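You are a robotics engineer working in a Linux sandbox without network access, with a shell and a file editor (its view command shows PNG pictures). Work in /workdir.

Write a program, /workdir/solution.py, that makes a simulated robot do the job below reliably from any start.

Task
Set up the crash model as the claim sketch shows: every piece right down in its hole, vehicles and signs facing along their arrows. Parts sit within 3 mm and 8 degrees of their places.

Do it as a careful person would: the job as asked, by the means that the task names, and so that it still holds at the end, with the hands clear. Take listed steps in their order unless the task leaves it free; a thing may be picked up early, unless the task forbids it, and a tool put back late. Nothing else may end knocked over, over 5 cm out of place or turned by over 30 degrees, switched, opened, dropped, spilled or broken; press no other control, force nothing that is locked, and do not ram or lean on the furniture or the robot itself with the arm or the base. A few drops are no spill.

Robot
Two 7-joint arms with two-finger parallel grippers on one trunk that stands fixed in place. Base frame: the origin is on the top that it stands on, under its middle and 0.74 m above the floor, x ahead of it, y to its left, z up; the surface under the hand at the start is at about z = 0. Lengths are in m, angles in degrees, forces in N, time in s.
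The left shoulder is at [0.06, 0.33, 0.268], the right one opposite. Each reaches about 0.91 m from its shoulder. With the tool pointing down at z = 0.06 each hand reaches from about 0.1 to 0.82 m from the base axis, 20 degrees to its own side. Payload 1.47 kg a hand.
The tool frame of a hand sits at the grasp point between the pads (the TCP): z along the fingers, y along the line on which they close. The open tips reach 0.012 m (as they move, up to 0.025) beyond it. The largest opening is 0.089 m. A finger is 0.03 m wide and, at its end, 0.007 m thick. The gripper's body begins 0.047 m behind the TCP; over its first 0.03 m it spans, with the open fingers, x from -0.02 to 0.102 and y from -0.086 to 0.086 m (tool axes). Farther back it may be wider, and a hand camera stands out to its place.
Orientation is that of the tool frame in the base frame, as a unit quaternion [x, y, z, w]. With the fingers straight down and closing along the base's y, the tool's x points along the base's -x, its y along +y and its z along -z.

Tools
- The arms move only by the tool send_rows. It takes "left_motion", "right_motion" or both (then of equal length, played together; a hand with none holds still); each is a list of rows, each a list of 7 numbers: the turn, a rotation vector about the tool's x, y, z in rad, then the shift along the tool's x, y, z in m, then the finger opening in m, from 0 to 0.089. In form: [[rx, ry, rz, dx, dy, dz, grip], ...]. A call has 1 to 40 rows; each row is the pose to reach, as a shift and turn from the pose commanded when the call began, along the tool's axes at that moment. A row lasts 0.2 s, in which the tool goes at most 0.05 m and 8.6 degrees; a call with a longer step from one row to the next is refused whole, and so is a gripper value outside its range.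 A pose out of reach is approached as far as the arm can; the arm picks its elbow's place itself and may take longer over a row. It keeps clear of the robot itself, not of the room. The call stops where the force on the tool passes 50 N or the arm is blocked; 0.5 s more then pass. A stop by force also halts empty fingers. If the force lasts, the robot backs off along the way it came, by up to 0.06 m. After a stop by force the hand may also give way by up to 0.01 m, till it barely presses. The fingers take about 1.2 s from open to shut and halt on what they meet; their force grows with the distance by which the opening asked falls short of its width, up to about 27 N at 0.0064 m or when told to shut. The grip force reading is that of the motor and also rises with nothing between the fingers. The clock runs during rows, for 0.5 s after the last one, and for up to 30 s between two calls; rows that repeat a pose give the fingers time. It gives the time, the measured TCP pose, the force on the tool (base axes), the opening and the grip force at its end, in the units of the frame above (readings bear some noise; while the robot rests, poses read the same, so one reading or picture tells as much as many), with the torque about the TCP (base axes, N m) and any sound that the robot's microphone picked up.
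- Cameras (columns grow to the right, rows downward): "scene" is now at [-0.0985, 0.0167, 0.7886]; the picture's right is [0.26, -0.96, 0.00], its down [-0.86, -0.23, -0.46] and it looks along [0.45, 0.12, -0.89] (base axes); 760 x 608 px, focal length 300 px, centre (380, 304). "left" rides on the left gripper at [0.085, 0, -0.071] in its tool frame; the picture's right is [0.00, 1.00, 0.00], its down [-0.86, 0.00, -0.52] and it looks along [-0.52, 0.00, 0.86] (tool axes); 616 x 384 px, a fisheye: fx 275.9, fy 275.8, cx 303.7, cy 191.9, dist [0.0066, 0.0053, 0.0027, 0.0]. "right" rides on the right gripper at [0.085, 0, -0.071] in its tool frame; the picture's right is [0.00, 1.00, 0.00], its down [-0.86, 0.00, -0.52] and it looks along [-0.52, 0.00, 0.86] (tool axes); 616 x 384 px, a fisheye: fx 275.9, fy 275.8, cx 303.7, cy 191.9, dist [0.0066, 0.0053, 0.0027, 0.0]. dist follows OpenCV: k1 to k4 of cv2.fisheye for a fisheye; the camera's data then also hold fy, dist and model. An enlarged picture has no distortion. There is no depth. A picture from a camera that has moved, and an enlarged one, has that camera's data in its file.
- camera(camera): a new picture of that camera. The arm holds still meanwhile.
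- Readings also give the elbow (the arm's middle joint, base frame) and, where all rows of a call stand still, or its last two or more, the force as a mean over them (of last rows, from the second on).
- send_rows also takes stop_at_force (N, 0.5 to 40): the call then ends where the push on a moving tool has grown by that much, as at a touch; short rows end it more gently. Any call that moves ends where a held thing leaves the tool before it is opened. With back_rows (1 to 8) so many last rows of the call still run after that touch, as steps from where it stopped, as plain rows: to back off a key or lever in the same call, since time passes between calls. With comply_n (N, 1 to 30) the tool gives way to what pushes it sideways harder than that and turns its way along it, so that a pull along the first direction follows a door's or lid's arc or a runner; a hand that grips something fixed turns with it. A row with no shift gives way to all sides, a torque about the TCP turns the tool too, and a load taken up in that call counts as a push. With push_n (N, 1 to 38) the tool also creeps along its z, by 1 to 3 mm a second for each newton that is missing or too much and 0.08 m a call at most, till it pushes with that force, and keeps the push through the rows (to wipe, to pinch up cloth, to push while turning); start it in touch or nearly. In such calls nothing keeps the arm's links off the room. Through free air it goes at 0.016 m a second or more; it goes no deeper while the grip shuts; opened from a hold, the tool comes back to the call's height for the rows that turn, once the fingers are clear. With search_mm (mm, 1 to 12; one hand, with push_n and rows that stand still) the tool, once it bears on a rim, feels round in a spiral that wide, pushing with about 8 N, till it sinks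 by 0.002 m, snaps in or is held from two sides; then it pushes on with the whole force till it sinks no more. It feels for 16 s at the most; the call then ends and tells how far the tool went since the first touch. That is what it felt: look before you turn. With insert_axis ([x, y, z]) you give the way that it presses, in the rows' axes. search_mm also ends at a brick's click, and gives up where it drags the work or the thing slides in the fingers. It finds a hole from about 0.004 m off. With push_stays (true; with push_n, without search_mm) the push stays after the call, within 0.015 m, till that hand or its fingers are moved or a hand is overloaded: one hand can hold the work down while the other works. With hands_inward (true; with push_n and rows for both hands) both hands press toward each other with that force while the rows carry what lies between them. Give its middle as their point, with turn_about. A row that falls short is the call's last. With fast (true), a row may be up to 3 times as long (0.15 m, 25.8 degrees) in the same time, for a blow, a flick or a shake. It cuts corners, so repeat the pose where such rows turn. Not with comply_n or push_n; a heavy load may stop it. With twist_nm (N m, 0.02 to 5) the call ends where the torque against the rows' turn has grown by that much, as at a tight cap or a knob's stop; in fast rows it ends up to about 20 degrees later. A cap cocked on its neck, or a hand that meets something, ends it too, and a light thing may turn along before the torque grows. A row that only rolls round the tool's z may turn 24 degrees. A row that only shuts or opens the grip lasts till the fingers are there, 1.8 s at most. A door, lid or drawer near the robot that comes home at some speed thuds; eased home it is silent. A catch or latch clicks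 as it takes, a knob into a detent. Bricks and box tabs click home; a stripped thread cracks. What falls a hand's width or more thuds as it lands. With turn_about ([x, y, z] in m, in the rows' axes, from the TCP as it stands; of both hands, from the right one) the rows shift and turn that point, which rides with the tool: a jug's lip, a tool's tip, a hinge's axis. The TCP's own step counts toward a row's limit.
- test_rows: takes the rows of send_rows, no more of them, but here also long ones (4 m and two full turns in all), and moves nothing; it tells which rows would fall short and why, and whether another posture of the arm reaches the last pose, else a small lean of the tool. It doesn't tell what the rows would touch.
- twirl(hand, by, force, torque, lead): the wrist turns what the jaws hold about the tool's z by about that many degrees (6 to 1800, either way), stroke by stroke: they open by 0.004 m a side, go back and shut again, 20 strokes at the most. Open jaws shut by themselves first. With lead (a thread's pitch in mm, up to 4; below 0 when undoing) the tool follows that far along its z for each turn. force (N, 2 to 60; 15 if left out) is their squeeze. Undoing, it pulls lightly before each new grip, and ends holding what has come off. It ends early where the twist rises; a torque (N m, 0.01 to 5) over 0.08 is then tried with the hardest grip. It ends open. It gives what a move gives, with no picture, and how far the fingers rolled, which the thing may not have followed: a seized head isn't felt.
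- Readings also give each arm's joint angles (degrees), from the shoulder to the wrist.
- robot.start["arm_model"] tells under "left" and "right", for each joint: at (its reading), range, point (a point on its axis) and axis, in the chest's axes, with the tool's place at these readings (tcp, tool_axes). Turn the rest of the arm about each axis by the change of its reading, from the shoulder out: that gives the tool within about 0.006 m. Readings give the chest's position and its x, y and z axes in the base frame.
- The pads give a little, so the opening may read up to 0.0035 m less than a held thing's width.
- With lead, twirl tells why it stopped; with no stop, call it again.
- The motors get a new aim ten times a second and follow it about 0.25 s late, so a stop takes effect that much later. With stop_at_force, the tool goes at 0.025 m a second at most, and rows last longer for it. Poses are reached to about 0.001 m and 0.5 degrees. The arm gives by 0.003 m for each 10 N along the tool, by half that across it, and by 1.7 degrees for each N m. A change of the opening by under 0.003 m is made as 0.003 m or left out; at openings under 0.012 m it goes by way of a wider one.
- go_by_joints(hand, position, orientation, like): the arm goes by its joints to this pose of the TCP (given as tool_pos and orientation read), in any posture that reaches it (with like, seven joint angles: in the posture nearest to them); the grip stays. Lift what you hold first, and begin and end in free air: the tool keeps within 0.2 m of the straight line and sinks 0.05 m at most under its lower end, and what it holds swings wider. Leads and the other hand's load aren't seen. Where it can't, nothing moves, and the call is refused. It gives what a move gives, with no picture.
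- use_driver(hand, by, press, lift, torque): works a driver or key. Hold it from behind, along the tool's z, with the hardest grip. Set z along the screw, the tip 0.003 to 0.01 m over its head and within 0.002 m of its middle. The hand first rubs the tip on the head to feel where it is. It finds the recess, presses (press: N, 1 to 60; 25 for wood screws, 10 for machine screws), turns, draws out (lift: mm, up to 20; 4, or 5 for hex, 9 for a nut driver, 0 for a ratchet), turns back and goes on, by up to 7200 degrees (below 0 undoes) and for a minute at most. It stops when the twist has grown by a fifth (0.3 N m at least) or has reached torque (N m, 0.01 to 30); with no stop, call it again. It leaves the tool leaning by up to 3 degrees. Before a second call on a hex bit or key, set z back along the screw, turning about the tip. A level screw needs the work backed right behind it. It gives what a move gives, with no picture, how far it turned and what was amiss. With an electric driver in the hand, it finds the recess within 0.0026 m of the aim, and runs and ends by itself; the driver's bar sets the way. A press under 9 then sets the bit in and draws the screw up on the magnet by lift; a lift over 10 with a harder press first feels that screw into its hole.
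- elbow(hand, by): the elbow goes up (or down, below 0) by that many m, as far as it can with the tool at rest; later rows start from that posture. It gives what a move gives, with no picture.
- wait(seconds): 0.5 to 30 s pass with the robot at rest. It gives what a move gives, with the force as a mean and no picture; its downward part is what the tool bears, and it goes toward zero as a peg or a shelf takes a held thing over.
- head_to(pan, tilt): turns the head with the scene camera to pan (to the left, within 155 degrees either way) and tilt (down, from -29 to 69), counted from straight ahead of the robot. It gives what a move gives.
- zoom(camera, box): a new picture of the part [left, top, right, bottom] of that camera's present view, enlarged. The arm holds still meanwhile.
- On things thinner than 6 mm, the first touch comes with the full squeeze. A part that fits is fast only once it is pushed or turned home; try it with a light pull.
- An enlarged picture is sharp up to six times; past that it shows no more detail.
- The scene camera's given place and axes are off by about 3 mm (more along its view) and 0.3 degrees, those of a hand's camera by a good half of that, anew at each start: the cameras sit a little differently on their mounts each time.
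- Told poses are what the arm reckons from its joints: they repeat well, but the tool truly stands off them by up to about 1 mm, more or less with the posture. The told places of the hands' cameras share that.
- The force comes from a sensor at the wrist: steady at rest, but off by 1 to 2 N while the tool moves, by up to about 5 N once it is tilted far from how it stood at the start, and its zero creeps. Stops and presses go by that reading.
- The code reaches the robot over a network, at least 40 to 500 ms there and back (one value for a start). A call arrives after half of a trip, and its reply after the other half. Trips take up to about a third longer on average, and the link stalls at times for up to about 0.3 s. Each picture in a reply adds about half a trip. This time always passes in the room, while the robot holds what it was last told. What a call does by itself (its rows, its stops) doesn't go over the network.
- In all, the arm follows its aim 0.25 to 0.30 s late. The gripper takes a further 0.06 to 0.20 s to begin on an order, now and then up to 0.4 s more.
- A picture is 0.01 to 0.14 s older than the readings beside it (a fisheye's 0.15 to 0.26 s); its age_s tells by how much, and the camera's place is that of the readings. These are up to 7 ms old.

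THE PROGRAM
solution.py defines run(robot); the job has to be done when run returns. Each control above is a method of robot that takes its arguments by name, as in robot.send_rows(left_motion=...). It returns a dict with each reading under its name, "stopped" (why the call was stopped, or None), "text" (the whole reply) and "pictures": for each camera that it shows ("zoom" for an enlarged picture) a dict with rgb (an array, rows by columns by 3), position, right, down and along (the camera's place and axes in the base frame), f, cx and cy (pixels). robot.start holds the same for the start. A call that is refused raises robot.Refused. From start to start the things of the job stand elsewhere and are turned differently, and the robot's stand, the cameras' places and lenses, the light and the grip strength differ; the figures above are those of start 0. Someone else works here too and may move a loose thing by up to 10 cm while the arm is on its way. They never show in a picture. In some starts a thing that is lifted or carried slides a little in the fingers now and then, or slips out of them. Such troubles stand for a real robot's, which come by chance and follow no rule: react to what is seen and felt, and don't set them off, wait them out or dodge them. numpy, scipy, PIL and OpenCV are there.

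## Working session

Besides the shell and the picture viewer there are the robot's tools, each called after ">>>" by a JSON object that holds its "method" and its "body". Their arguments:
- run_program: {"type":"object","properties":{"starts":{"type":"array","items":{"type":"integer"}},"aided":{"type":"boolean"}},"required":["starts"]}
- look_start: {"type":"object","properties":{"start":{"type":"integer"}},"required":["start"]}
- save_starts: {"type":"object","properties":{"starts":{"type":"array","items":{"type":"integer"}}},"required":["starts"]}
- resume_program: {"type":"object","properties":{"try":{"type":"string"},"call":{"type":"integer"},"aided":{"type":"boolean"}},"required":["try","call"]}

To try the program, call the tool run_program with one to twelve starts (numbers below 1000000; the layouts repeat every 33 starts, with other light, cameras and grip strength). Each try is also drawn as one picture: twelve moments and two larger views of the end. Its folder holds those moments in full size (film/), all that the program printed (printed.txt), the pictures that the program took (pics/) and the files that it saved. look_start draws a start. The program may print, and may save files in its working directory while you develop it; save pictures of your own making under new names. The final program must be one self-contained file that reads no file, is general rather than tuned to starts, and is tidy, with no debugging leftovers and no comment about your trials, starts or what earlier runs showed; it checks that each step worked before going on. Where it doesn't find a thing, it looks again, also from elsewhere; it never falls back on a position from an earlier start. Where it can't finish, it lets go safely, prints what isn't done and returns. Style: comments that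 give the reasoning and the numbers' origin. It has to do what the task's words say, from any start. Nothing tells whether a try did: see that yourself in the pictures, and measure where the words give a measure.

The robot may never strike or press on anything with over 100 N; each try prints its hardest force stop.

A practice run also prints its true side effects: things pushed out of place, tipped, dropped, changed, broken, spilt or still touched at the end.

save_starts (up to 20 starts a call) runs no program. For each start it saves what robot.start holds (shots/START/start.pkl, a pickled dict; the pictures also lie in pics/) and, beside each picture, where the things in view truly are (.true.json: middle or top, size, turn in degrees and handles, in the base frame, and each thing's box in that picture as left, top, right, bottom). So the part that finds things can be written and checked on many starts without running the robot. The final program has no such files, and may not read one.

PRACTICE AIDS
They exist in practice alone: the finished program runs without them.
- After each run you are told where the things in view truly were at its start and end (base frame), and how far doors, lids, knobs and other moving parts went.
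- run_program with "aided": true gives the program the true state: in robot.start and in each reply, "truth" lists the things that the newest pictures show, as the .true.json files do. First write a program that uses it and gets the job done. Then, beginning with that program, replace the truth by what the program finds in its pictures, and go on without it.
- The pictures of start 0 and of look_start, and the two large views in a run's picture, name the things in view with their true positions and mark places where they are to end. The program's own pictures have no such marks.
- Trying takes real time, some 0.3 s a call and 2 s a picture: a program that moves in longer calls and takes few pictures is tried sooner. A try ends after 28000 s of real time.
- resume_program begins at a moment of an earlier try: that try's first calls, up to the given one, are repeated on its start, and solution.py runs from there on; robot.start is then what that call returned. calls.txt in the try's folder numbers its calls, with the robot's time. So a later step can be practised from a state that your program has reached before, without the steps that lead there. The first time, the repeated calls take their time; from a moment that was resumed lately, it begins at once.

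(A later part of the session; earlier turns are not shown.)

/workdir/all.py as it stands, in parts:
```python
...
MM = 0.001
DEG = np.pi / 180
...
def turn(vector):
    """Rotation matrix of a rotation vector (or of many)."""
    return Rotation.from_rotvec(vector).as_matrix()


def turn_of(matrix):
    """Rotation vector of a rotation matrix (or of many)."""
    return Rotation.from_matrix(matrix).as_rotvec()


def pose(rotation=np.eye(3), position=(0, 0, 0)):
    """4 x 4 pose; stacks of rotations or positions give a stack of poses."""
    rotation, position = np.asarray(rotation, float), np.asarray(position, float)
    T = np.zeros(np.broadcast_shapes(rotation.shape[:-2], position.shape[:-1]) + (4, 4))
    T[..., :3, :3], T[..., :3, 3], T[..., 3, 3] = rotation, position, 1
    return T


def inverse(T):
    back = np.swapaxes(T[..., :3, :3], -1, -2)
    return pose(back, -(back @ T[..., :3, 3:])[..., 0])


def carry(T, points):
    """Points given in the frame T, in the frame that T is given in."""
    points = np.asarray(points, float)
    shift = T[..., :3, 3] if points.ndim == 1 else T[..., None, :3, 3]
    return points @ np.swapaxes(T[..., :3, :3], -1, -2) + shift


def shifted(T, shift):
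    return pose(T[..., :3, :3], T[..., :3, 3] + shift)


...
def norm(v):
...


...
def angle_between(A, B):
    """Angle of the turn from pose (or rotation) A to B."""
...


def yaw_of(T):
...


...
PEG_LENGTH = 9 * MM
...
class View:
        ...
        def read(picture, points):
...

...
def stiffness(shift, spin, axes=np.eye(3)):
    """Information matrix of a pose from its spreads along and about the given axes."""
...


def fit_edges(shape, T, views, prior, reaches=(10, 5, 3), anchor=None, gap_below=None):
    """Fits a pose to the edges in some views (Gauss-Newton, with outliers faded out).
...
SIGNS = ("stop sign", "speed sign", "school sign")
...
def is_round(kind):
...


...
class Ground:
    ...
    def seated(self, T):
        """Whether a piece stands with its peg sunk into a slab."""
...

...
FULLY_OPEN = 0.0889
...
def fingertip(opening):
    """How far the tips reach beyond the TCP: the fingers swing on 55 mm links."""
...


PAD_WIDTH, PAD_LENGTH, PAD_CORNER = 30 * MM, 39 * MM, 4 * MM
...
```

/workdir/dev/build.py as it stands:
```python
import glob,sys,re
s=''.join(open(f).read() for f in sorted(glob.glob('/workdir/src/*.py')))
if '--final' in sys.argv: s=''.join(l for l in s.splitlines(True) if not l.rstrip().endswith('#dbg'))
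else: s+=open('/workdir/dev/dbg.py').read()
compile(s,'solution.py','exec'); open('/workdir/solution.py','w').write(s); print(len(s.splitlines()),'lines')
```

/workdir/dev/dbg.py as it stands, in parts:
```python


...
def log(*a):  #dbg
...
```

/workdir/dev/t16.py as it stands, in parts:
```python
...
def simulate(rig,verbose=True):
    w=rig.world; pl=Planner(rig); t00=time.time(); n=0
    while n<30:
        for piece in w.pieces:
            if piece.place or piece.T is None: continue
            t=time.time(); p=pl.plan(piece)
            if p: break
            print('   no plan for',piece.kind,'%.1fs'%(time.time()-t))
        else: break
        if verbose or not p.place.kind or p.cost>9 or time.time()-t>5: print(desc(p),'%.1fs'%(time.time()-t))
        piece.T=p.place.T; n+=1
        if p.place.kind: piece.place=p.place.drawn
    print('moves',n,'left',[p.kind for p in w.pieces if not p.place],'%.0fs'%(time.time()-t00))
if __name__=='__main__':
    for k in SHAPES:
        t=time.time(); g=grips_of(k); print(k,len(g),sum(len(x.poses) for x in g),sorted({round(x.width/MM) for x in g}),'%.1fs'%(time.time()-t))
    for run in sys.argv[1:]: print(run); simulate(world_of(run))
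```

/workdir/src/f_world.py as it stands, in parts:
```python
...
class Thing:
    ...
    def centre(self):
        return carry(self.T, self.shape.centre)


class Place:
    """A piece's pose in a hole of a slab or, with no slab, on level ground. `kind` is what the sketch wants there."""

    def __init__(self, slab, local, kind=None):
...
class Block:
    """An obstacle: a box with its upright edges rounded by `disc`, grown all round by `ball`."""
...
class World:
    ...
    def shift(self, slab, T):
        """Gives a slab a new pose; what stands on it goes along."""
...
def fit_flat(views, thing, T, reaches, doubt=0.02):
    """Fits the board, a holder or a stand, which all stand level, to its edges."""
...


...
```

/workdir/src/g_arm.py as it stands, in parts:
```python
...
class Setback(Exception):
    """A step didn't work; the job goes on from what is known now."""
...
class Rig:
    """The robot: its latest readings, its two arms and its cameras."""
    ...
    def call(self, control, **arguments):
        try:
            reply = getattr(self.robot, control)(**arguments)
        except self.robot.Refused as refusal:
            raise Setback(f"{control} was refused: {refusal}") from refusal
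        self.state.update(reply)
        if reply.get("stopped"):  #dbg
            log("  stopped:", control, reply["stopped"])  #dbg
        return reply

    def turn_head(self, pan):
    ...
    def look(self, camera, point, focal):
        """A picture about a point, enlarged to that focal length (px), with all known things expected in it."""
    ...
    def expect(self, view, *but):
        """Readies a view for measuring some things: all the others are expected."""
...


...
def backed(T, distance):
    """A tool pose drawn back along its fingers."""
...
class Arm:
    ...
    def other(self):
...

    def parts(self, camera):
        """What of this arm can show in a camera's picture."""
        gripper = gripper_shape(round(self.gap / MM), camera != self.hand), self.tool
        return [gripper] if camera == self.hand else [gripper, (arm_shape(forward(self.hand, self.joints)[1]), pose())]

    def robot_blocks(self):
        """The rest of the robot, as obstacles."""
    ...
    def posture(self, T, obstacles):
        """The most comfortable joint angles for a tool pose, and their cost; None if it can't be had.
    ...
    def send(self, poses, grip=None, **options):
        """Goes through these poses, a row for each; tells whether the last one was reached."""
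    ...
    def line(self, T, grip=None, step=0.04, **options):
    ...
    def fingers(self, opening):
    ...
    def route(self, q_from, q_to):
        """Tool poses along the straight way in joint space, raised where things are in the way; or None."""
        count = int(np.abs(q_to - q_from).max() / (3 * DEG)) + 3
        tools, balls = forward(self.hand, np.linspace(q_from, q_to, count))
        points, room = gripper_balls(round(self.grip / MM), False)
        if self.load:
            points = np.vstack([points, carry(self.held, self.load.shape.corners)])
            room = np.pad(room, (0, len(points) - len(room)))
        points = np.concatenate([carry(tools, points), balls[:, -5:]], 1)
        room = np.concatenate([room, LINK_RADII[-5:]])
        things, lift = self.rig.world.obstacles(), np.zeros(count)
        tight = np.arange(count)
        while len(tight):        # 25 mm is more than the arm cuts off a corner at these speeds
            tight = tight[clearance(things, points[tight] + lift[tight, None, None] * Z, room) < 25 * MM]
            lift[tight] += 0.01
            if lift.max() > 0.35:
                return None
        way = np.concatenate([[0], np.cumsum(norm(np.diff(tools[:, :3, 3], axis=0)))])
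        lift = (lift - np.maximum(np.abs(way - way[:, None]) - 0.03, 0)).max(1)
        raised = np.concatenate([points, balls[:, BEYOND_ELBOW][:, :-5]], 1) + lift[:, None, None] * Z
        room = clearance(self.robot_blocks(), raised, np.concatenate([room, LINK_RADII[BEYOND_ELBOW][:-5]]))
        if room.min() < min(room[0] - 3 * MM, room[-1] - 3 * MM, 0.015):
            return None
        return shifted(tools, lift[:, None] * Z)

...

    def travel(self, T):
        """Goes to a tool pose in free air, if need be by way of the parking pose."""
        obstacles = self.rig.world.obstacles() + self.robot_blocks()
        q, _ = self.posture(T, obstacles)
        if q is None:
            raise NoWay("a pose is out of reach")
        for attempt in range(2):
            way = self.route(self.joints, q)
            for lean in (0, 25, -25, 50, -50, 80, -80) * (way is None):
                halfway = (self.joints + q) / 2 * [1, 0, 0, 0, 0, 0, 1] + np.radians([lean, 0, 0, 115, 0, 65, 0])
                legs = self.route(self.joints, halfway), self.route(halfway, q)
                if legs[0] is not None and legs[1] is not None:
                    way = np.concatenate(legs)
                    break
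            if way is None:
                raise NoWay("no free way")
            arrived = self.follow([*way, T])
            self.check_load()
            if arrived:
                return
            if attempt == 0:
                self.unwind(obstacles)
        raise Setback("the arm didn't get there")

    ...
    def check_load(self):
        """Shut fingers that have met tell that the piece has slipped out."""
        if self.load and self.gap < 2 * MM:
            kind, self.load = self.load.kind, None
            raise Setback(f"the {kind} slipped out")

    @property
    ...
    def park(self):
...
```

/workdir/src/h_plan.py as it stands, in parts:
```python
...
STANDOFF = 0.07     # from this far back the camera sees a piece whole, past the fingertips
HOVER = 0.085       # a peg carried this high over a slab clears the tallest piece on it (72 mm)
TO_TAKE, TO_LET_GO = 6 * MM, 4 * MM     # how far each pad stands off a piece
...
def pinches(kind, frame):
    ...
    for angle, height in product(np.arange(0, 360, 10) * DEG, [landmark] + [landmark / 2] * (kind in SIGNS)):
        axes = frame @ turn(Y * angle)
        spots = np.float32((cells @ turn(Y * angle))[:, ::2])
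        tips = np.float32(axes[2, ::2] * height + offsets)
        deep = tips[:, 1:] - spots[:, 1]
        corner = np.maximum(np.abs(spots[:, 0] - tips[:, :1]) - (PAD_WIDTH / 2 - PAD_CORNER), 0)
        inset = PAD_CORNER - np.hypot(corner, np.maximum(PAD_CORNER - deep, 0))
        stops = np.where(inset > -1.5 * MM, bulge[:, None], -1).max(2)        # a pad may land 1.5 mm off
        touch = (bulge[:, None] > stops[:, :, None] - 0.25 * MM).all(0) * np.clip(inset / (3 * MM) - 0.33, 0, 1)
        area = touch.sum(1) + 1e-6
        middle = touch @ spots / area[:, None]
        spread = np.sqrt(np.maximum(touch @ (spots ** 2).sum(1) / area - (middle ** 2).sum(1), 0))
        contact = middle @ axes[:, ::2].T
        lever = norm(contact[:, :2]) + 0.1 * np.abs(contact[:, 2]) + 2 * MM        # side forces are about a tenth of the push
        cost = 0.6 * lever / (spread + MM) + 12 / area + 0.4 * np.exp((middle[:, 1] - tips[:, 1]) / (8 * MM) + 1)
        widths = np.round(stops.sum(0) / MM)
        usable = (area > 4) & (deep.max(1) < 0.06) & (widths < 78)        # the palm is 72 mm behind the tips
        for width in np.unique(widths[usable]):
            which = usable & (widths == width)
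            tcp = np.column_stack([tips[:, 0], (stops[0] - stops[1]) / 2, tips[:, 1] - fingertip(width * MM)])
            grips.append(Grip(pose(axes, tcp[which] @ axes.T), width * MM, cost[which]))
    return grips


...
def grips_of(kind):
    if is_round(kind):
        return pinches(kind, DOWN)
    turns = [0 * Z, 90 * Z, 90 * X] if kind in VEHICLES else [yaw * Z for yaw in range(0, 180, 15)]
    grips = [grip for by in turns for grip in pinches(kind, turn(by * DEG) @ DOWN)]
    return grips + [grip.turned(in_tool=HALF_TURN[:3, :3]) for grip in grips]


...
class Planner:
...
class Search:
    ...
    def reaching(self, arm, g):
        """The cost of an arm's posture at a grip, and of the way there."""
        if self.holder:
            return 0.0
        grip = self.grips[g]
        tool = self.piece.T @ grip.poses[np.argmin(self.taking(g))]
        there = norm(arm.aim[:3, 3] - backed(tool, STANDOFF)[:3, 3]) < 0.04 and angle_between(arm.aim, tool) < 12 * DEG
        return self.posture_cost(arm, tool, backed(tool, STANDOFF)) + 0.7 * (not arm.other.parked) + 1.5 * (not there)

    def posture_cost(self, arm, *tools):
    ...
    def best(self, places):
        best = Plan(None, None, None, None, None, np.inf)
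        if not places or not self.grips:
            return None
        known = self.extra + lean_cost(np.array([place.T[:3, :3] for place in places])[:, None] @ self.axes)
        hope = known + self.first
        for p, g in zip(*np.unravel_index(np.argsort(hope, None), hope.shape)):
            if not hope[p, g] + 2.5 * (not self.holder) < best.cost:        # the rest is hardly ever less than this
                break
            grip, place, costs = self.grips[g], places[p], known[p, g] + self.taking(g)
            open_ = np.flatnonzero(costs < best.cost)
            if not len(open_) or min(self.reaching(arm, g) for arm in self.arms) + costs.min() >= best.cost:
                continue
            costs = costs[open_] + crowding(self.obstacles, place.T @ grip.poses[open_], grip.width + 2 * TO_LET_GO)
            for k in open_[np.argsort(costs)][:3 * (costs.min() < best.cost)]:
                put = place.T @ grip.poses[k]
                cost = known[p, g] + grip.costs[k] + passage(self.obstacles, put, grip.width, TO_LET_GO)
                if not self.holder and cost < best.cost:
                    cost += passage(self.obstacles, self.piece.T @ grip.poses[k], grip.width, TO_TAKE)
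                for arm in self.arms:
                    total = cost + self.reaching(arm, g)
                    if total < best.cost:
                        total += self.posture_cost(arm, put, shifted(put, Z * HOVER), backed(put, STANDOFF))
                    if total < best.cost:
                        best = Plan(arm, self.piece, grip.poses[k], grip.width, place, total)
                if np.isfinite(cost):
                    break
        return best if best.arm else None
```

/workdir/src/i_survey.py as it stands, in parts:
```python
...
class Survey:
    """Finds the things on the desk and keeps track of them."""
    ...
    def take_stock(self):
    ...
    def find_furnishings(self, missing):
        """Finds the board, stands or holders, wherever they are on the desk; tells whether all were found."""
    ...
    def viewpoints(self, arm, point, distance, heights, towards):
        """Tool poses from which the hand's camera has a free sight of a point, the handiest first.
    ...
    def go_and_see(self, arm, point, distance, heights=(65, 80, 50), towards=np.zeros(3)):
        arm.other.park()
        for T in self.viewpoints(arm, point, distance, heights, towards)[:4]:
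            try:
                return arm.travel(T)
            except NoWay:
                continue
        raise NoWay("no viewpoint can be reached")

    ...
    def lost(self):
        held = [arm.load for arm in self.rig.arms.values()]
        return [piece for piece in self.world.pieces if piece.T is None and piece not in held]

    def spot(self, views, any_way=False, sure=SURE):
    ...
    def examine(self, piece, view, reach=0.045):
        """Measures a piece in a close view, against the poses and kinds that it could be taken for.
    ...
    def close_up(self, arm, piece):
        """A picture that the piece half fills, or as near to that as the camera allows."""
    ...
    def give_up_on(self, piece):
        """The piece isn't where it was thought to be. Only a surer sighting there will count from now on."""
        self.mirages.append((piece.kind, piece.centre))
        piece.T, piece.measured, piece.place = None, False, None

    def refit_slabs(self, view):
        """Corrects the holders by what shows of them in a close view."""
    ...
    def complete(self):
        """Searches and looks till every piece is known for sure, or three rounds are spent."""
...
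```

```bash
cd /workdir && python - <<'E'
p='/workdir/src/h_plan.py'; s=open(p).read()
s=s.replace('''        touch = (bulge[:, None] > stops[:, :, None] - 0.25 * MM).all(0) * np.clip(inset / (3 * MM) - 0.33, 0, 1)
''','''        touch = (bulge[:, None] > stops[:, :, None] - 0.25 * MM).all(0) & (deep < PAD_LENGTH - 3 * MM)
        touch = touch * np.clip(inset / (3 * MM) - 0.33, 0, 1)
''')
s=s.replace('range(0, 180, 15)]','range(0, 180, 30)]')
s=s.replace('''        cost = 0.6 * lever / (spread + MM) + 12 / area + 0.4 * np.exp((middle[:, 1] - tips[:, 1]) / (8 * MM) + 1)
''','''        cost = 0.6 * lever / (spread + MM) + 12 / area + ((tips[:, 1] - middle[:, 1]) / 0.02 - 0.65) ** 2
''')
open(p,'w').write(s)
p='/workdir/src/g_arm.py'; s=open(p).read()
s=s.replace('''        self.state.update(reply)
''','''        self.state.update(reply)
        for arm in self.arms.values():
            if arm.load:
                arm.hold(arm.load, arm.held)
''')
s=s.replace('''    def parts(self, camera):''','''    def hold(self, piece, held):
        self.load, self.held, piece.T = piece, held, self.tool @ held

    def parts(self, camera):''')
s=s.replace('''        things, lift = self.rig.world.obstacles(), np.zeros(count)
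''','''        things, lift = self.rig.world.obstacles([self.load]), np.zeros(count)
        if not self.load:        # an empty hand also keeps over anything that has been moved unseen
            things.append(Block(pose(), (2, 2, 0.085)))
''')
s=s.replace('''    def travel(self, T):
        """Goes to a tool pose in free air, if need be by way of the parking pose."""
        obstacles = self.rig.world.obstacles() + self.robot_blocks()
''','''    def travel(self, T, grip=None):
        """Goes to a tool pose in free air, if need be by way of a folded posture."""
        self.grip = self.grip if grip is None else min(grip, FULLY_OPEN)
        obstacles = self.rig.world.obstacles([self.load]) + self.robot_blocks()
''')
s=s.replace('''            kind, self.load = self.load.kind, None
            raise Setback(f"the {kind} slipped out")
''','''            piece, self.load = self.load, None
            piece.lose()
            raise Setback(f"the {piece.kind} slipped out")
''')
open(p,'w').write(s)
p='/workdir/src/f_world.py'; s=open(p).read()
s=s.replace('''        return carry(self.T, self.shape.centre)

''','''        return carry(self.T, self.shape.centre)

    def lose(self):
        self.T, self.measured, self.place = None, False, None

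''',1)
open(p,'w').write(s)
p='/workdir/src/i_survey.py'; s=open(p).read()
s=s.replace('''        held = [arm.load for arm in self.rig.arms.values()]
        return [piece for piece in self.world.pieces if piece.T is None and piece not in held]
''','''        return [piece for piece in self.world.pieces if piece.T is None]
''')
s=s.replace('''        piece.T, piece.measured, piece.place = None, False, None

''','''        piece.lose()

''')
s=s.replace('''        arm.other.park()
        for T in self.viewpoints(arm, point, distance, heights, towards)[:4]:
            try:
                return arm.travel(T)
''','''        arm.other.park()
        for T in self.viewpoints(arm, point, distance, heights, towards)[:4]:
            try:
                return arm.travel(T, FULLY_OPEN)
''')
open(p,'w').write(s)
E
cat > src/j_job.py <<'E'


# ---------------------------------------------------------------- doing the job

class Job:
    def __init__(self, robot):
        self.world = World()
        self.rig = Rig(robot, self.world)
        self.survey, self.planner = Survey(self.rig), Planner(self.rig)

    def work(self):
        self.survey.take_stock()
        for _ in range(60):
            plan = self.next_plan()
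            if plan is None:
                break
            try:
                self.move(plan)
            except Setback as setback:
                log("SETBACK", setback)  #dbg
                plan.piece.failures += 1
                self.recover()
        self.survey.park()

    def next_plan(self):
        """A move for the first piece in the leaflet's order that can be moved."""
        for last_resort, piece in product((False, True), self.world.pieces):
            if piece.T is not None and not piece.place and piece.moves + piece.failures < 9:
                plan = self.planner.plan(piece, last_resort)
                if plan:
                    return plan
                log("no plan for", piece.kind)  #dbg
        return None

    def move(self, plan):
        log("MOVE", describe(plan), "t=%.0f" % self.rig.state["time_s"])  #dbg
        plan = self.approach(plan)
        self.pick(plan)
        self.put(plan.arm)

    def recover(self):
        for arm in self.rig.arms.values():
            if arm.load:
                raise Setback("stuck with a load")
        self.survey.complete()

    def approach(self, plan):
        """Looks at the piece from just before the grip, till the plan holds for what is seen there."""
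        piece = plan.piece
        for _ in range(4):
            arm = plan.arm
            arm.other.park()
            arm.travel(backed(piece.T @ plan.grip, STANDOFF), plan.width + 2 * TO_TAKE)
            view = self.survey.close_up(arm, piece)
            self.survey.refit_slabs(view)
            if not self.survey.examine(piece, view):
                self.survey.give_up_on(piece)
                raise Setback(f"the {piece.kind} is not where it was")
            compare(self.rig, piece)  #dbg
            plan = self.planner.plan(piece)
            if plan is None:
                raise Setback(f"the {piece.kind} can't be taken")
            log("  replan", describe(plan))  #dbg
            if plan.arm is arm and arm.is_near(backed(piece.T @ plan.grip, STANDOFF)):
                return plan
        raise Setback(f"no grip on the {piece.kind} holds good")

    def pick(self, plan):
        arm, piece = plan.arm, plan.piece
        tool, opening, ground = piece.T @ plan.grip, plan.width + 2 * TO_TAKE, self.world.ground()
        arm.line(backed(tool, STANDOFF - 0.015), opening)
        arrived = arm.line(tool, stop_at_force=6)
        if arrived:
            arm.fingers(0)
        log("  gripped", arrived, "gap %.1f of %.1f" % (arm.gap / MM, plan.width / MM))  #dbg
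        if not arrived or abs(arm.gap - plan.width) > 3.5 * MM:
            arm.fingers(opening)
            arm.line(backed(tool, STANDOFF), step=0.02)
            raise Setback(f"the {piece.kind} didn't come between the pads")
        turned_freely = is_round(piece.kind) and not ground.seated(piece.T)
        piece.moves += 1
        arm.hold(piece, inverse(arm.tool) @ tool @ inverse(plan.grip))
        arm.line(shifted(arm.aim, Z * 0.015), stop_at_force=12)
        arm.line(shifted(arm.aim, Z * 0.03), step=0.02)
        arm.check_load()
        self.measure_load(arm, self.survey.close_up(arm, piece), turned_freely)

    def measure_load(self, arm, view, turned_freely=False):
        """Measures how the piece sits in the fingers."""
        piece = arm.load
        self.rig.expect(view, piece)
        px = MM * view.f / norm(piece.centre - view.origin)
        reaches = [int(np.clip(mm * px, 2, 24)) for mm in (2, 1.2, 0.6, 0.4)]
        prior = stiffness((0.7 * MM, 0.7 * MM, 1.5 * MM), 2 * DEG)
        if is_round(piece.kind):
            prior[3:, 3:] = stiffness(1, np.array([2, 2, 10]) * DEG, piece.T[:3, :3])[3:, 3:]
        yaws = np.arange(0, 90, 15) * DEG if turned_freely else [0]
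        fits = [fit_edges(piece.shape, piece.T @ pose(turn(Z * yaw)), [view], prior, reaches) for yaw in yaws]
        T, share, _ = max(fits, key=lambda fit: fit[1])
        if turned_freely:  #dbg
            log("    yaws", ["%.0f:%.2f" % (turn_of((inverse(piece.T) @ fit[0])[:3, :3])[2] / DEG % 90, fit[1]) for fit in fits])  #dbg
        log("  in hand: share %.2f moved" % share, (inverse(arm.tool) @ T - arm.held)[:3, 3] / MM, turn_of((inverse(piece.T) @ T)[:3, :3]) / DEG)  #dbg
        arm.hold(piece, inverse(arm.tool) @ T)
        compare(self.rig, piece)  #dbg

    def measure_slab(self, slab, view, doubt):
        T, share = fit_flat([self.rig.expect(view, slab)], slab, slab.T, (16, 8, 4, 3), doubt)
        log("  slab: share %.2f moved" % share, (T - slab.T)[:3, 3] / MM, turn_of(T[:3, :3] @ slab.T[:3, :3].T) / DEG)  #dbg
        if share > 0.5:
            self.world.shift(slab, T)
        return share > 0.5

    def put(self, arm):
        piece = arm.load
        for _ in range(4):
            plan = self.planner.plan(piece)
            if plan is None:
                raise Setback(f"no place for the {piece.kind}")
            place = plan.place
            log("  put", describe(plan))  #dbg
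            arm.travel(shifted(place.T @ plan.grip, Z * HOVER))
            view = self.rig.look(arm.hand, (piece.centre + place.T[:3, 3]) / 2, 450)
            if place.slab and not self.measure_slab(place.slab, view, 8 * MM):
                self.survey.park()
                self.survey.find_furnishings([place.slab])
                continue
            self.measure_load(arm, view)
            break
        if place.slab:
            self.insert(arm, place)
        else:
            arm.line(shifted(place.T @ inverse(arm.held), Z * 0.015))
            arm.line(shifted(place.T @ inverse(arm.held), Z * -0.003), step=0.002, stop_at_force=3)
        self.let_go(arm)
        self.check(arm, piece, place)

    def insert(self, arm, place):
        piece = arm.load

        def over(height):
            return shifted(place.T, Z * (PEG_LENGTH + height)) @ inverse(arm.held)

        for attempt in range(4):
            arm.line(over(12 * MM), step=0.03)
            view = self.rig.look(arm.hand, piece.T[:3, 3], 650)
            self.measure_slab(place.slab, view, 3 * MM)
            self.measure_load(arm, view)
            arm.line(over(3 * MM), stop_at_force=5)
            before = piece.T
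            arm.send([arm.aim] * 10, push_n=8, comply_n=1, insert_axis=(-arm.aim[2, :3]).tolist())
            left = (piece.T - place.T)[2, 3]
            log("  pushed: left %.1f" % (left / MM), "drift", (piece.T - before)[:3, 3] / MM, turn_of(piece.T[:3, :3] @ before[:3, :3].T) / DEG, "force", self.rig.state[arm.hand + "_contact_force"])  #dbg
            if left < 3 * MM:
                return

    def let_go(self, arm):
        arm.load = None
        arm.fingers(arm.gap + 2 * TO_LET_GO)
        arm.line(backed(arm.aim, STANDOFF), step=0.02)

    def check(self, arm, piece, place):
        piece.T = place.T
        view = self.rig.look(arm.hand, piece.centre, 750)
        if place.slab:
            self.measure_slab(place.slab, view, 3 * MM)
        if not self.survey.examine(piece, view):
            self.survey.give_up_on(piece)
            raise Setback(f"the {piece.kind} didn't stay")
        if place.slab:
            px = MM * view.f / norm(piece.centre - view.origin)
            reaches = [int(np.clip(mm * px, 2, 24)) for mm in (2, 1.2, 0.6)]
            T, share, _ = fit_edges(piece.shape, piece.T, [view], stiffness((0.3 * MM, 0.3 * MM, 4 * MM), 2 * DEG), reaches, place.T)
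            off = inverse(place.T) @ T
            log("  check: share %.2f" % share, off[:3, 3] / MM, turn_of(off[:3, :3]) / DEG)  #dbg
            compare(self.rig, piece)  #dbg
            if off[2, 3] < 1.5 * MM and norm(off[:2, 3]) < 2 * MM and place.kind:
                piece.T, piece.place = place.T, place.drawn
E
cat > src/z_run.py <<'E'


def run(robot):
    job = Job(robot)
    try:
        job.work()
    except Setback as setback:
        print("Stopped:", setback)
    undone = [piece.kind for piece in job.world.pieces if not piece.place]
    log("END", undone, job.rig.state["time_s"])  #dbg
    print("Not in place: " + ", ".join(undone) if undone else "The model is set up.")
E
cat >> dev/dbg.py <<'E'
_NAMES={'model car':'car','model pickup':'pickup','model van':'van','model bus':'bus','impact marker':'marker','model hydrant':'hydrant','model barrel':'barrel','stop sign':'stop sign','speed limit sign':'speed sign','school sign':'school sign','model tree':'tree','model street lamp':'lamp'}  #dbg
def compare(rig, piece):  #dbg
    ts = [t for t in rig.state.get("truth") or [] if _NAMES.get(t["name"]) == piece.kind]  #dbg
    if ts:  #dbg
        t = min(ts, key=lambda t: norm(piece.centre - t["centre"])); m = 90 if is_round(piece.kind) else 360  #dbg
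        log("      truth: err", ((piece.centre - t["centre"]) / MM).round(1), "yaw %.0f" % ((yaw_of(piece.T) / DEG + 90 * (piece.kind in SIGNS) - t["yaw"] + m / 2) % m - m / 2), "tilt %.0f/%d" % (np.arccos(min(piece.T[2, 2], 1)) / DEG, t["tilt"]), "z", t["centre"][2])  #dbg
def describe(p):  #dbg
    lean = lambda T: np.degrees(np.arccos(min(1, -T[2, 2]))) * (-1 if T[2, 0] < 0 else 1)  #dbg
    tip = carry(p.grip, Z * fingertip(p.width)) / MM  #dbg
    return '%s up %.2f %s w%.0f tip %s lean %.0f/%.0f cost %.1f -> %s' % (p.piece.kind, p.piece.T[2, 2], p.arm.hand, p.width / MM, tip.round(0), lean(p.piece.T @ p.grip), lean(p.place.T @ p.grip), p.cost, 'OWN' if p.place.kind else 'hole' if p.place.slab else 'flat %s' % p.place.T[2, :3].round(1))  #dbg
E
python - <<'E'
p='/workdir/src/g_arm.py'; s=open(p).read()
s=s.replace('''    def hold(self, piece, held):''','''    def is_near(self, T):
        return norm(self.aim[:3, 3] - T[:3, 3]) < 0.03 and angle_between(self.aim, T) < 17 * DEG

    def hold(self, piece, held):''')
open(p,'w').write(s)
p='/workdir/src/h_plan.py'; s=open(p).read()
s=s.replace('''        there = norm(arm.aim[:3, 3] - backed(tool, STANDOFF)[:3, 3]) < 0.04 and angle_between(arm.aim, tool) < 12 * DEG
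        return self.posture_cost(arm, tool, backed(tool, STANDOFF)) + 0.7 * (not arm.other.parked) + 1.5 * (not there)
''','''        detour = 0.7 * (not arm.other.parked) + 1.5 * (not arm.is_near(backed(tool, STANDOFF)))
        return self.posture_cost(arm, tool, backed(tool, STANDOFF)) + detour
''')
s=s.replace('hope[p, g] + 2.5 * (not self.holder) < best.cost:        # the rest is hardly ever less than this','hope[p, g] < best.cost:')
open(p,'w').write(s)
E
python dev/t16.py 012_start1 2>&1 | tail -17; python - <<'E'
import subprocess
E
sed -i 's/^    for k in SHAPES:$/    for k in []:/' dev/t16.py; sed -i 's/simulate(world_of(run))/simulate(world_of(run),False)/' dev/t16.py; python dev/t16.py 012_start{13,19,22,26,31} 011_start{6,17,27}
```

```text
012_start1
car         up  1.00 left  w24 tip [12.  0. 22.]        lean  -29/ -30 cost 4.7 -> OWN 0.3s
pickup      up  1.00 left  w26 tip [0. 0. 8.]           lean    0/   0 cost 3.0 -> OWN 0.3s
van         up  0.94 left  w24 tip [-11.   0.  26.]     lean   20/  40 cost 4.1 -> OWN 0.3s
bus         up  0.98 left  w24 tip [-2.  0. 21.]        lean   -3/  10 cost 2.2 -> OWN 0.2s
marker      up  1.00 left  w14 tip [-0.  0. 32.]        lean  -10/ -10 cost 3.0 -> OWN 1.3s
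hydrant     up  1.00 left  w15 tip [ 9. -4. 11.]        lean   -9/ -10 cost 4.2 -> OWN 1.1s
barrel      up  1.00 left  w15 tip [-8.  9. 10.]        lean  -20/ -20 cost 3.8 -> OWN 2.4s
barrel      up  1.00 right w15 tip [ 5. 11. 10.]        lean  -20/ -20 cost 4.2 -> OWN 1.4s
stop sign   up  1.00 left  w 5 tip [ 0. -0. 37.]        lean    0/   0 cost 2.1 -> OWN 0.3s
stop sign   up  1.00 left  w 5 tip [ 0.  3. 37.]        lean  -10/ -10 cost 2.3 -> OWN 0.3s
speed sign  up  1.00 left  w 5 tip [ 0.  3. 37.]        lean  -10/ -10 cost 2.6 -> OWN 0.4s
school sign up  1.00 left  w 5 tip [ 0.  2. 40.]        lean   10/  10 cost 2.1 -> OWN 0.2s
tree        up  1.00 left  w32 tip [-4. -6. 26.]        lean  -11/ -10 cost 3.5 -> OWN 0.8s
tree        up  1.00 left  w32 tip [-7. -1. 26.]        lean   -9/ -10 cost 3.5 -> OWN 0.9s
lamp        up  1.00 left  w13 tip [ 0. -8. 48.]        lean  -10/ -10 cost 3.3 -> OWN 0.8s
moves 15 left [] 11s
012_start13
car         up -0.00 left  w68 tip [0. 1. 9.]           lean   60/ -30 cost 14.1 -> OWN 1.5s
pickup      up -0.11 right w24 tip [ 0.  5. 15.]        lean    6/   7 cost 3.4 -> flat [ 0.   1.  -0.1] 2.7s
pickup      up -0.12 left  w74 tip [ 0. -0. 13.]        lean   57/ -40 cost 13.6 -> OWN 0.1s
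moves 16 left [] 31s
012_start19
   no plan for van 0.1s
bus         up  0.96 right w28 tip [-15.   0.   7.]     lean   36/  20 cost 16.1 -> OWN 0.4s
   no plan for van 0.1s
   no plan for van 0.1s
   no plan for van 0.1s
   no plan for van 0.1s
   no plan for van 0.1s
   no plan for van 0.1s
   no plan for van 0.1s
   no plan for van 0.1s
   no plan for van 0.1s
   no plan for van 0.1s
   no plan for van 0.1s
   no plan for van 0.1s
moves 14 left ['van'] 10s
012_start22
moves 15 left [] 9s
012_start26
school sign up -0.07 right w14 tip [ 1.  0. 15.]        lean   17/  16 cost 7.1 -> flat [ 1.  -0.  -0.1] 1.1s
school sign up -0.07 right w 5 tip [ 5.  0. 17.]        lean  -44/  50 cost 12.0 -> OWN 0.1s
moves 16 left [] 10s
012_start31
bus         up -0.08 left  w31 tip [ -9. -15.  18.]     lean   50/ -40 cost 8.2 -> flat [1. 0. 0.] 1.1s
barrel      up -0.08 right w18 tip [2. 1. 4.]           lean    5/   5 cost 5.7 -> flat [-1.  -0.2 -0.1] 1.1s
barrel      up -0.08 left  w15 tip [-6. -1. 10.]        lean   65/ -30 cost 12.5 -> OWN 0.2s
moves 17 left [] 10s
011_start6
van         up -0.09 right w72 tip [0. 2. 3.]           lean   15/  14 cost 5.9 -> flat [ 0.  -1.  -0.1] 0.7s
van         up -0.10 left  w72 tip [ 0. -0. 12.]        lean   56/ -40 cost 12.6 -> OWN 0.1s
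moves 16 left [] 10s
011_start17
moves 15 left [] 10s
011_start27
van         up -0.09 right w27 tip [-12.  13.  16.]     lean  -40/  50 cost 9.1 -> flat [1. 0. 0.] 0.6s
hydrant     up -0.03 left  w16 tip [-3.  0. 13.]        lean  -28/ -28 cost 9.0 -> flat [-1.  0. -0.] 1.6s
hydrant     up -0.03 left  w15 tip [ 2. -0. 20.]        lean    2/   2 cost 6.7 -> flat [-1.  0. -0.] 1.6s
hydrant     up -0.03 right w15 tip [-6.  0.  8.]        lean   62/ -30 cost 14.0 -> OWN 0.1s
stop sign   up -1.00 right w14 tip [  6. -11.  16.]     lean   20/  20 cost 3.1 -> flat [-0.  0. -1.] 1.4s
stop sign   up -1.00 right w14 tip [  6. -10.  19.]     lean   10/  10 cost 2.6 -> flat [-0.  0. -1.] 3.9s
stop sign   up -1.00 right w14 tip [  6. -10.  19.]     lean   10/  10 cost 2.6 -> flat [-0.  0. -1.] 4.0s
stop sign   up -1.00 right w14 tip [  6. -10.  19.]     lean   10/  10 cost 2.6 -> flat [-0.  0. -1.] 4.0s
stop sign   up -1.00 right w14 tip [  6. -10.  19.]     lean   10/  10 cost 2.6 -> flat [-0.  0. -1.] 4.0s
stop sign   up -1.00 right w14 tip [  6. -10.  19.]     lean   10/  10 cost 2.6 -> flat [-0.  0. -1.] 4.0s
stop sign   up -1.00 right w14 tip [  6. -10.  19.]     lean   10/  10 cost 2.6 -> flat [-0.  0. -1.] 4.2s
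stop sign   up -1.00 right w14 tip [  6. -10.  19.]     lean   10/  10 cost 2.6 -> flat [-0.  0. -1.] 4.1s
stop sign   up -1.00 right w14 tip [  6. -10.  19.]     lean   10/  10 cost 2.6 -> flat [-0.  0. -1.] 4.2s
stop sign   up -1.00 right w14 tip [  6. -10.  19.]     lean   10/  10 cost 2.6 -> flat [-0.  0. -1.] 4.2s
stop sign   up -1.00 right w14 tip [  6. -10.  19.]     lean   10/  10 cost 2.6 -> flat [-0.  0. -1.] 4.4s
stop sign   up -1.00 right w14 tip [  6. -10.  19.]     lean   10/  10 cost 2.6 -> flat [-0.  0. -1.] 4.2s
stop sign   up -1.00 right w14 tip [  6. -10.  19.]     lean   10/  10 cost 2.6 -> flat [-0.  0. -1.] 4.2s
stop sign   up -1.00 right w14 tip [  6. -10.  19.]     lean   10/  10 cost 2.6 -> flat [-0.  0. -1.] 4.2s
stop sign   up -1.00 right w14 tip [  6. -10.  19.]     lean   10/  10 cost 2.6 -> flat [-0.  0. -1.] 4.3s
stop sign   up -1.00 right w14 tip [  6. -10.  19.]     lean   10/  10 cost 2.6 -> flat [-0.  0. -1.] 4.2s
stop sign   up -1.00 right w14 tip [  6. -10.  19.]     lean   10/  10 cost 2.6 -> flat [-0.  0. -1.] 4.3s
stop sign   up -1.00 right w14 tip [  6. -10.  19.]     lean   10/  10 cost 2.6 -> flat [-0.  0. -1.] 4.6s
moves 30 left ['stop sign', 'speed sign', 'school sign', 'tree', 'tree', 'lamp'] 81s
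```

```bash
cd /workdir && python dev/build.py
```

```text
2261 lines
```

>>> {"method": "run_program", "body": {"starts": [1,22,13], "aided": true}}

```text
start 1: the program ran to its end; ended at 631 s after 355 calls; force stops 0; side effects: none; picture: runs/013_start1/film.png
truly, at the start (base frame, m): model pickup middle [0.14, 0.063, 0.018], turned -26.0 degrees; model car middle [0.183, 0.424, 0.016], turned -158.0 degrees; model bus middle [0.364, 0.624, 0.022], turned -136.0 degrees; model van middle [0.091, -0.089, 0.019], turned 14.0 degrees; model barrel middle [0.16, 0.245, 0.016], turned 91.0 degrees; model barrel middle [0.409, -0.336, 0.016], turned 112.0 degrees; model hydrant middle [0.491, 0.482, 0.018], turned -95.0 degrees; impact marker middle [0.322, -0.194, 0.04], turned -88.0 degrees; stop sign middle [0.38, -0.135, 0.046], turned -88.0 degrees; stop sign middle [0.375, 0.377, 0.046], turned -90.0 degrees; speed limit sign middle [0.375, 0.487, 0.046], turned -90.0 degrees; school sign middle [0.288, -0.311, 0.039], turned -71.0 degrees; model street lamp middle [0.442, -0.188, 0.05], turned -88.0 degrees; model tree middle [0.174, -0.16, 0.035], turned -73.0 degrees; model tree middle [0.468, 0.393, 0.035], turned 110.0 degrees; model piece holder middle [0.347, -0.188, 0.009], turned -88.0 degrees
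truly, at the end (base frame, m): model pickup middle [0.317, 0.088, 0.029], turned 14.0 degrees; model car middle [0.326, 0.161, 0.027], turned -91.0 degrees; model bus middle [0.435, 0.142, 0.033], turned 179.0 degrees; model van middle [0.368, -0.004, 0.031], turned 89.0 degrees; model barrel middle [0.326, 0.231, 0.027], turned 89.0 degrees; model barrel middle [0.219, 0.103, 0.028], turned 123.0 degrees; model hydrant middle [0.278, 0.188, 0.029], turned 89.0 degrees; impact marker middle [0.379, 0.109, 0.042], turned -90.0 degrees; stop sign middle [0.418, 0.186, 0.048], turned 90.0 degrees; stop sign middle [0.276, 0.05, 0.048], turned -90.0 degrees; speed limit sign middle [0.278, 0.272, 0.048], turned 179.0 degrees; school sign middle [0.416, -0.029, 0.05], turned -1.0 degrees; model street lamp middle [0.417, 0.048, 0.052], turned 91.0 degrees; model tree middle [0.453, 0.23, 0.046], turned -178.0 degrees; model tree middle [0.241, -0.003, 0.046], turned -89.0 degrees; lollipop middle [0.499, -0.74, 0.167], turned -180.0 degrees
Not in place: barrel

start 22: the program ran to its end; ended at 827 s after 467 calls; force stops 0; side effects: none; picture: runs/013_start22/film.png
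truly, at the start (base frame, m): model pickup middle [0.114, -0.199, 0.018], turned -46.0 degrees; model car middle [0.119, -0.056, 0.016], turned 102.0 degrees; model bus middle [0.318, 0.394, 0.022], turned 123.0 degrees; model van middle [0.286, -0.578, 0.019], turned 65.0 degrees; model barrel middle [0.153, 0.151, 0.016], turned -39.0 degrees; model barrel middle [0.359, -0.29, 0.016], turned -8.0 degrees; model hydrant middle [0.145, 0.081, 0.018], turned 178.0 degrees; impact marker middle [0.315, -0.4, 0.04], turned -90.0 degrees; stop sign middle [0.375, -0.343, 0.046], turned -90.0 degrees; stop sign middle [0.375, 0.177, 0.046], turned -90.0 degrees; speed limit sign middle [0.375, 0.287, 0.046], turned -90.0 degrees; school sign middle [0.4, -0.521, 0.039], turned 178.0 degrees; model street lamp middle [0.435, -0.398, 0.05], turned -90.0 degrees; model tree middle [0.113, -0.481, 0.035], turned -81.0 degrees; model tree middle [0.397, 0.374, 0.035], turned 13.0 degrees; crossroads board middle [0.35, -0.08, 0.01], turned -90.0 degrees
truly, at the end (base frame, m): model pickup middle [0.32, -0.113, 0.029], turned 15.0 degrees; model car middle [0.328, -0.04, 0.027], turned -90.0 degrees; model bus middle [0.438, -0.058, 0.033], turned 180.0 degrees; model van middle [0.372, -0.205, 0.031], turned 89.0 degrees; model barrel middle [0.328, 0.03, 0.027], turned 0.0 degrees; model barrel middle [0.245, -0.102, 0.027], turned 180.0 degrees; model hydrant middle [0.28, -0.014, 0.029], turned -180.0 degrees; impact marker middle [0.404, -0.085, 0.027], turned 105.0 degrees; stop sign middle [0.28, -0.152, 0.048], turned -90.0 degrees; stop sign middle [0.42, -0.014, 0.048], turned 88.0 degrees; speed limit sign middle [0.28, 0.07, 0.048], turned 180.0 degrees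; school sign middle [0.42, -0.23, 0.05], turned 0.0 degrees; model street lamp middle [0.42, -0.152, 0.052], turned -89.0 degrees; model tree middle [0.245, -0.205, 0.046], turned -2.0 degrees; model tree middle [0.455, 0.03, 0.046], turned -92.0 degrees
The model is set up.

start 13: the program ran to its end; ended at 684 s after 358 calls; force stops 0; side effects: none; picture: runs/013_start13/film.png
truly, at the start (base frame, m): model pickup middle [0.367, -0.316, 0.014], turned 68.0 degrees; model car middle [0.142, 0.487, 0.014], turned -82.0 degrees; model bus middle [0.333, 0.603, 0.022], turned -66.0 degrees; model van middle [0.13, -0.215, 0.019], turned 86.0 degrees; model barrel middle [0.469, 0.499, 0.016], turned -167.0 degrees; model barrel middle [0.093, -0.139, 0.016], turned 60.0 degrees; model hydrant middle [0.118, 0.151, 0.018], turned 17.0 degrees; impact marker middle [0.324, -0.184, 0.04], turned -92.0 degrees; stop sign middle [0.387, -0.13, 0.046], turned -92.0 degrees; stop sign middle [0.349, 0.41, 0.046], turned -81.0 degrees; speed limit sign middle [0.331, 0.518, 0.046], turned -81.0 degrees; school sign middle [0.51, -0.354, 0.039], turned 89.0 degrees; model street lamp middle [0.444, -0.187, 0.05], turned -92.0 degrees; model tree middle [0.488, -0.293, 0.035], turned -32.0 degrees; model tree middle [0.434, 0.492, 0.035], turned -68.0 degrees; model piece holder middle [0.35, -0.18, 0.009], turned -92.0 degrees
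truly, at the end (base frame, m): model pickup middle [0.32, 0.087, 0.029], turned 15.0 degrees; model car middle [0.142, 0.487, 0.014], turned -82.0 degrees; model bus middle [0.438, 0.142, 0.033], turned 180.0 degrees; model van middle [0.13, -0.215, 0.019], turned 86.0 degrees; model barrel middle [0.328, 0.23, 0.027], turned -2.0 degrees; model barrel middle [0.245, 0.098, 0.027], turned 88.0 degrees; model hydrant middle [0.28, 0.186, 0.029], turned 91.0 degrees; impact marker middle [0.382, 0.108, 0.042], turned -180.0 degrees; stop sign middle [0.28, 0.048, 0.048], turned -89.0 degrees; stop sign middle [0.42, 0.186, 0.048], turned 91.0 degrees; speed limit sign middle [0.28, 0.27, 0.048], turned -180.0 degrees; school sign middle [0.42, -0.03, 0.05], turned 1.0 degrees; model street lamp middle [0.42, 0.048, 0.052], turned 179.0 degrees; model tree middle [0.455, 0.23, 0.046], turned -89.0 degrees; model tree middle [0.245, -0.005, 0.046], turned -88.0 degrees; lollipop middle [0.499, -0.74, 0.167], turned -180.0 degrees
Not in place: car, van
```

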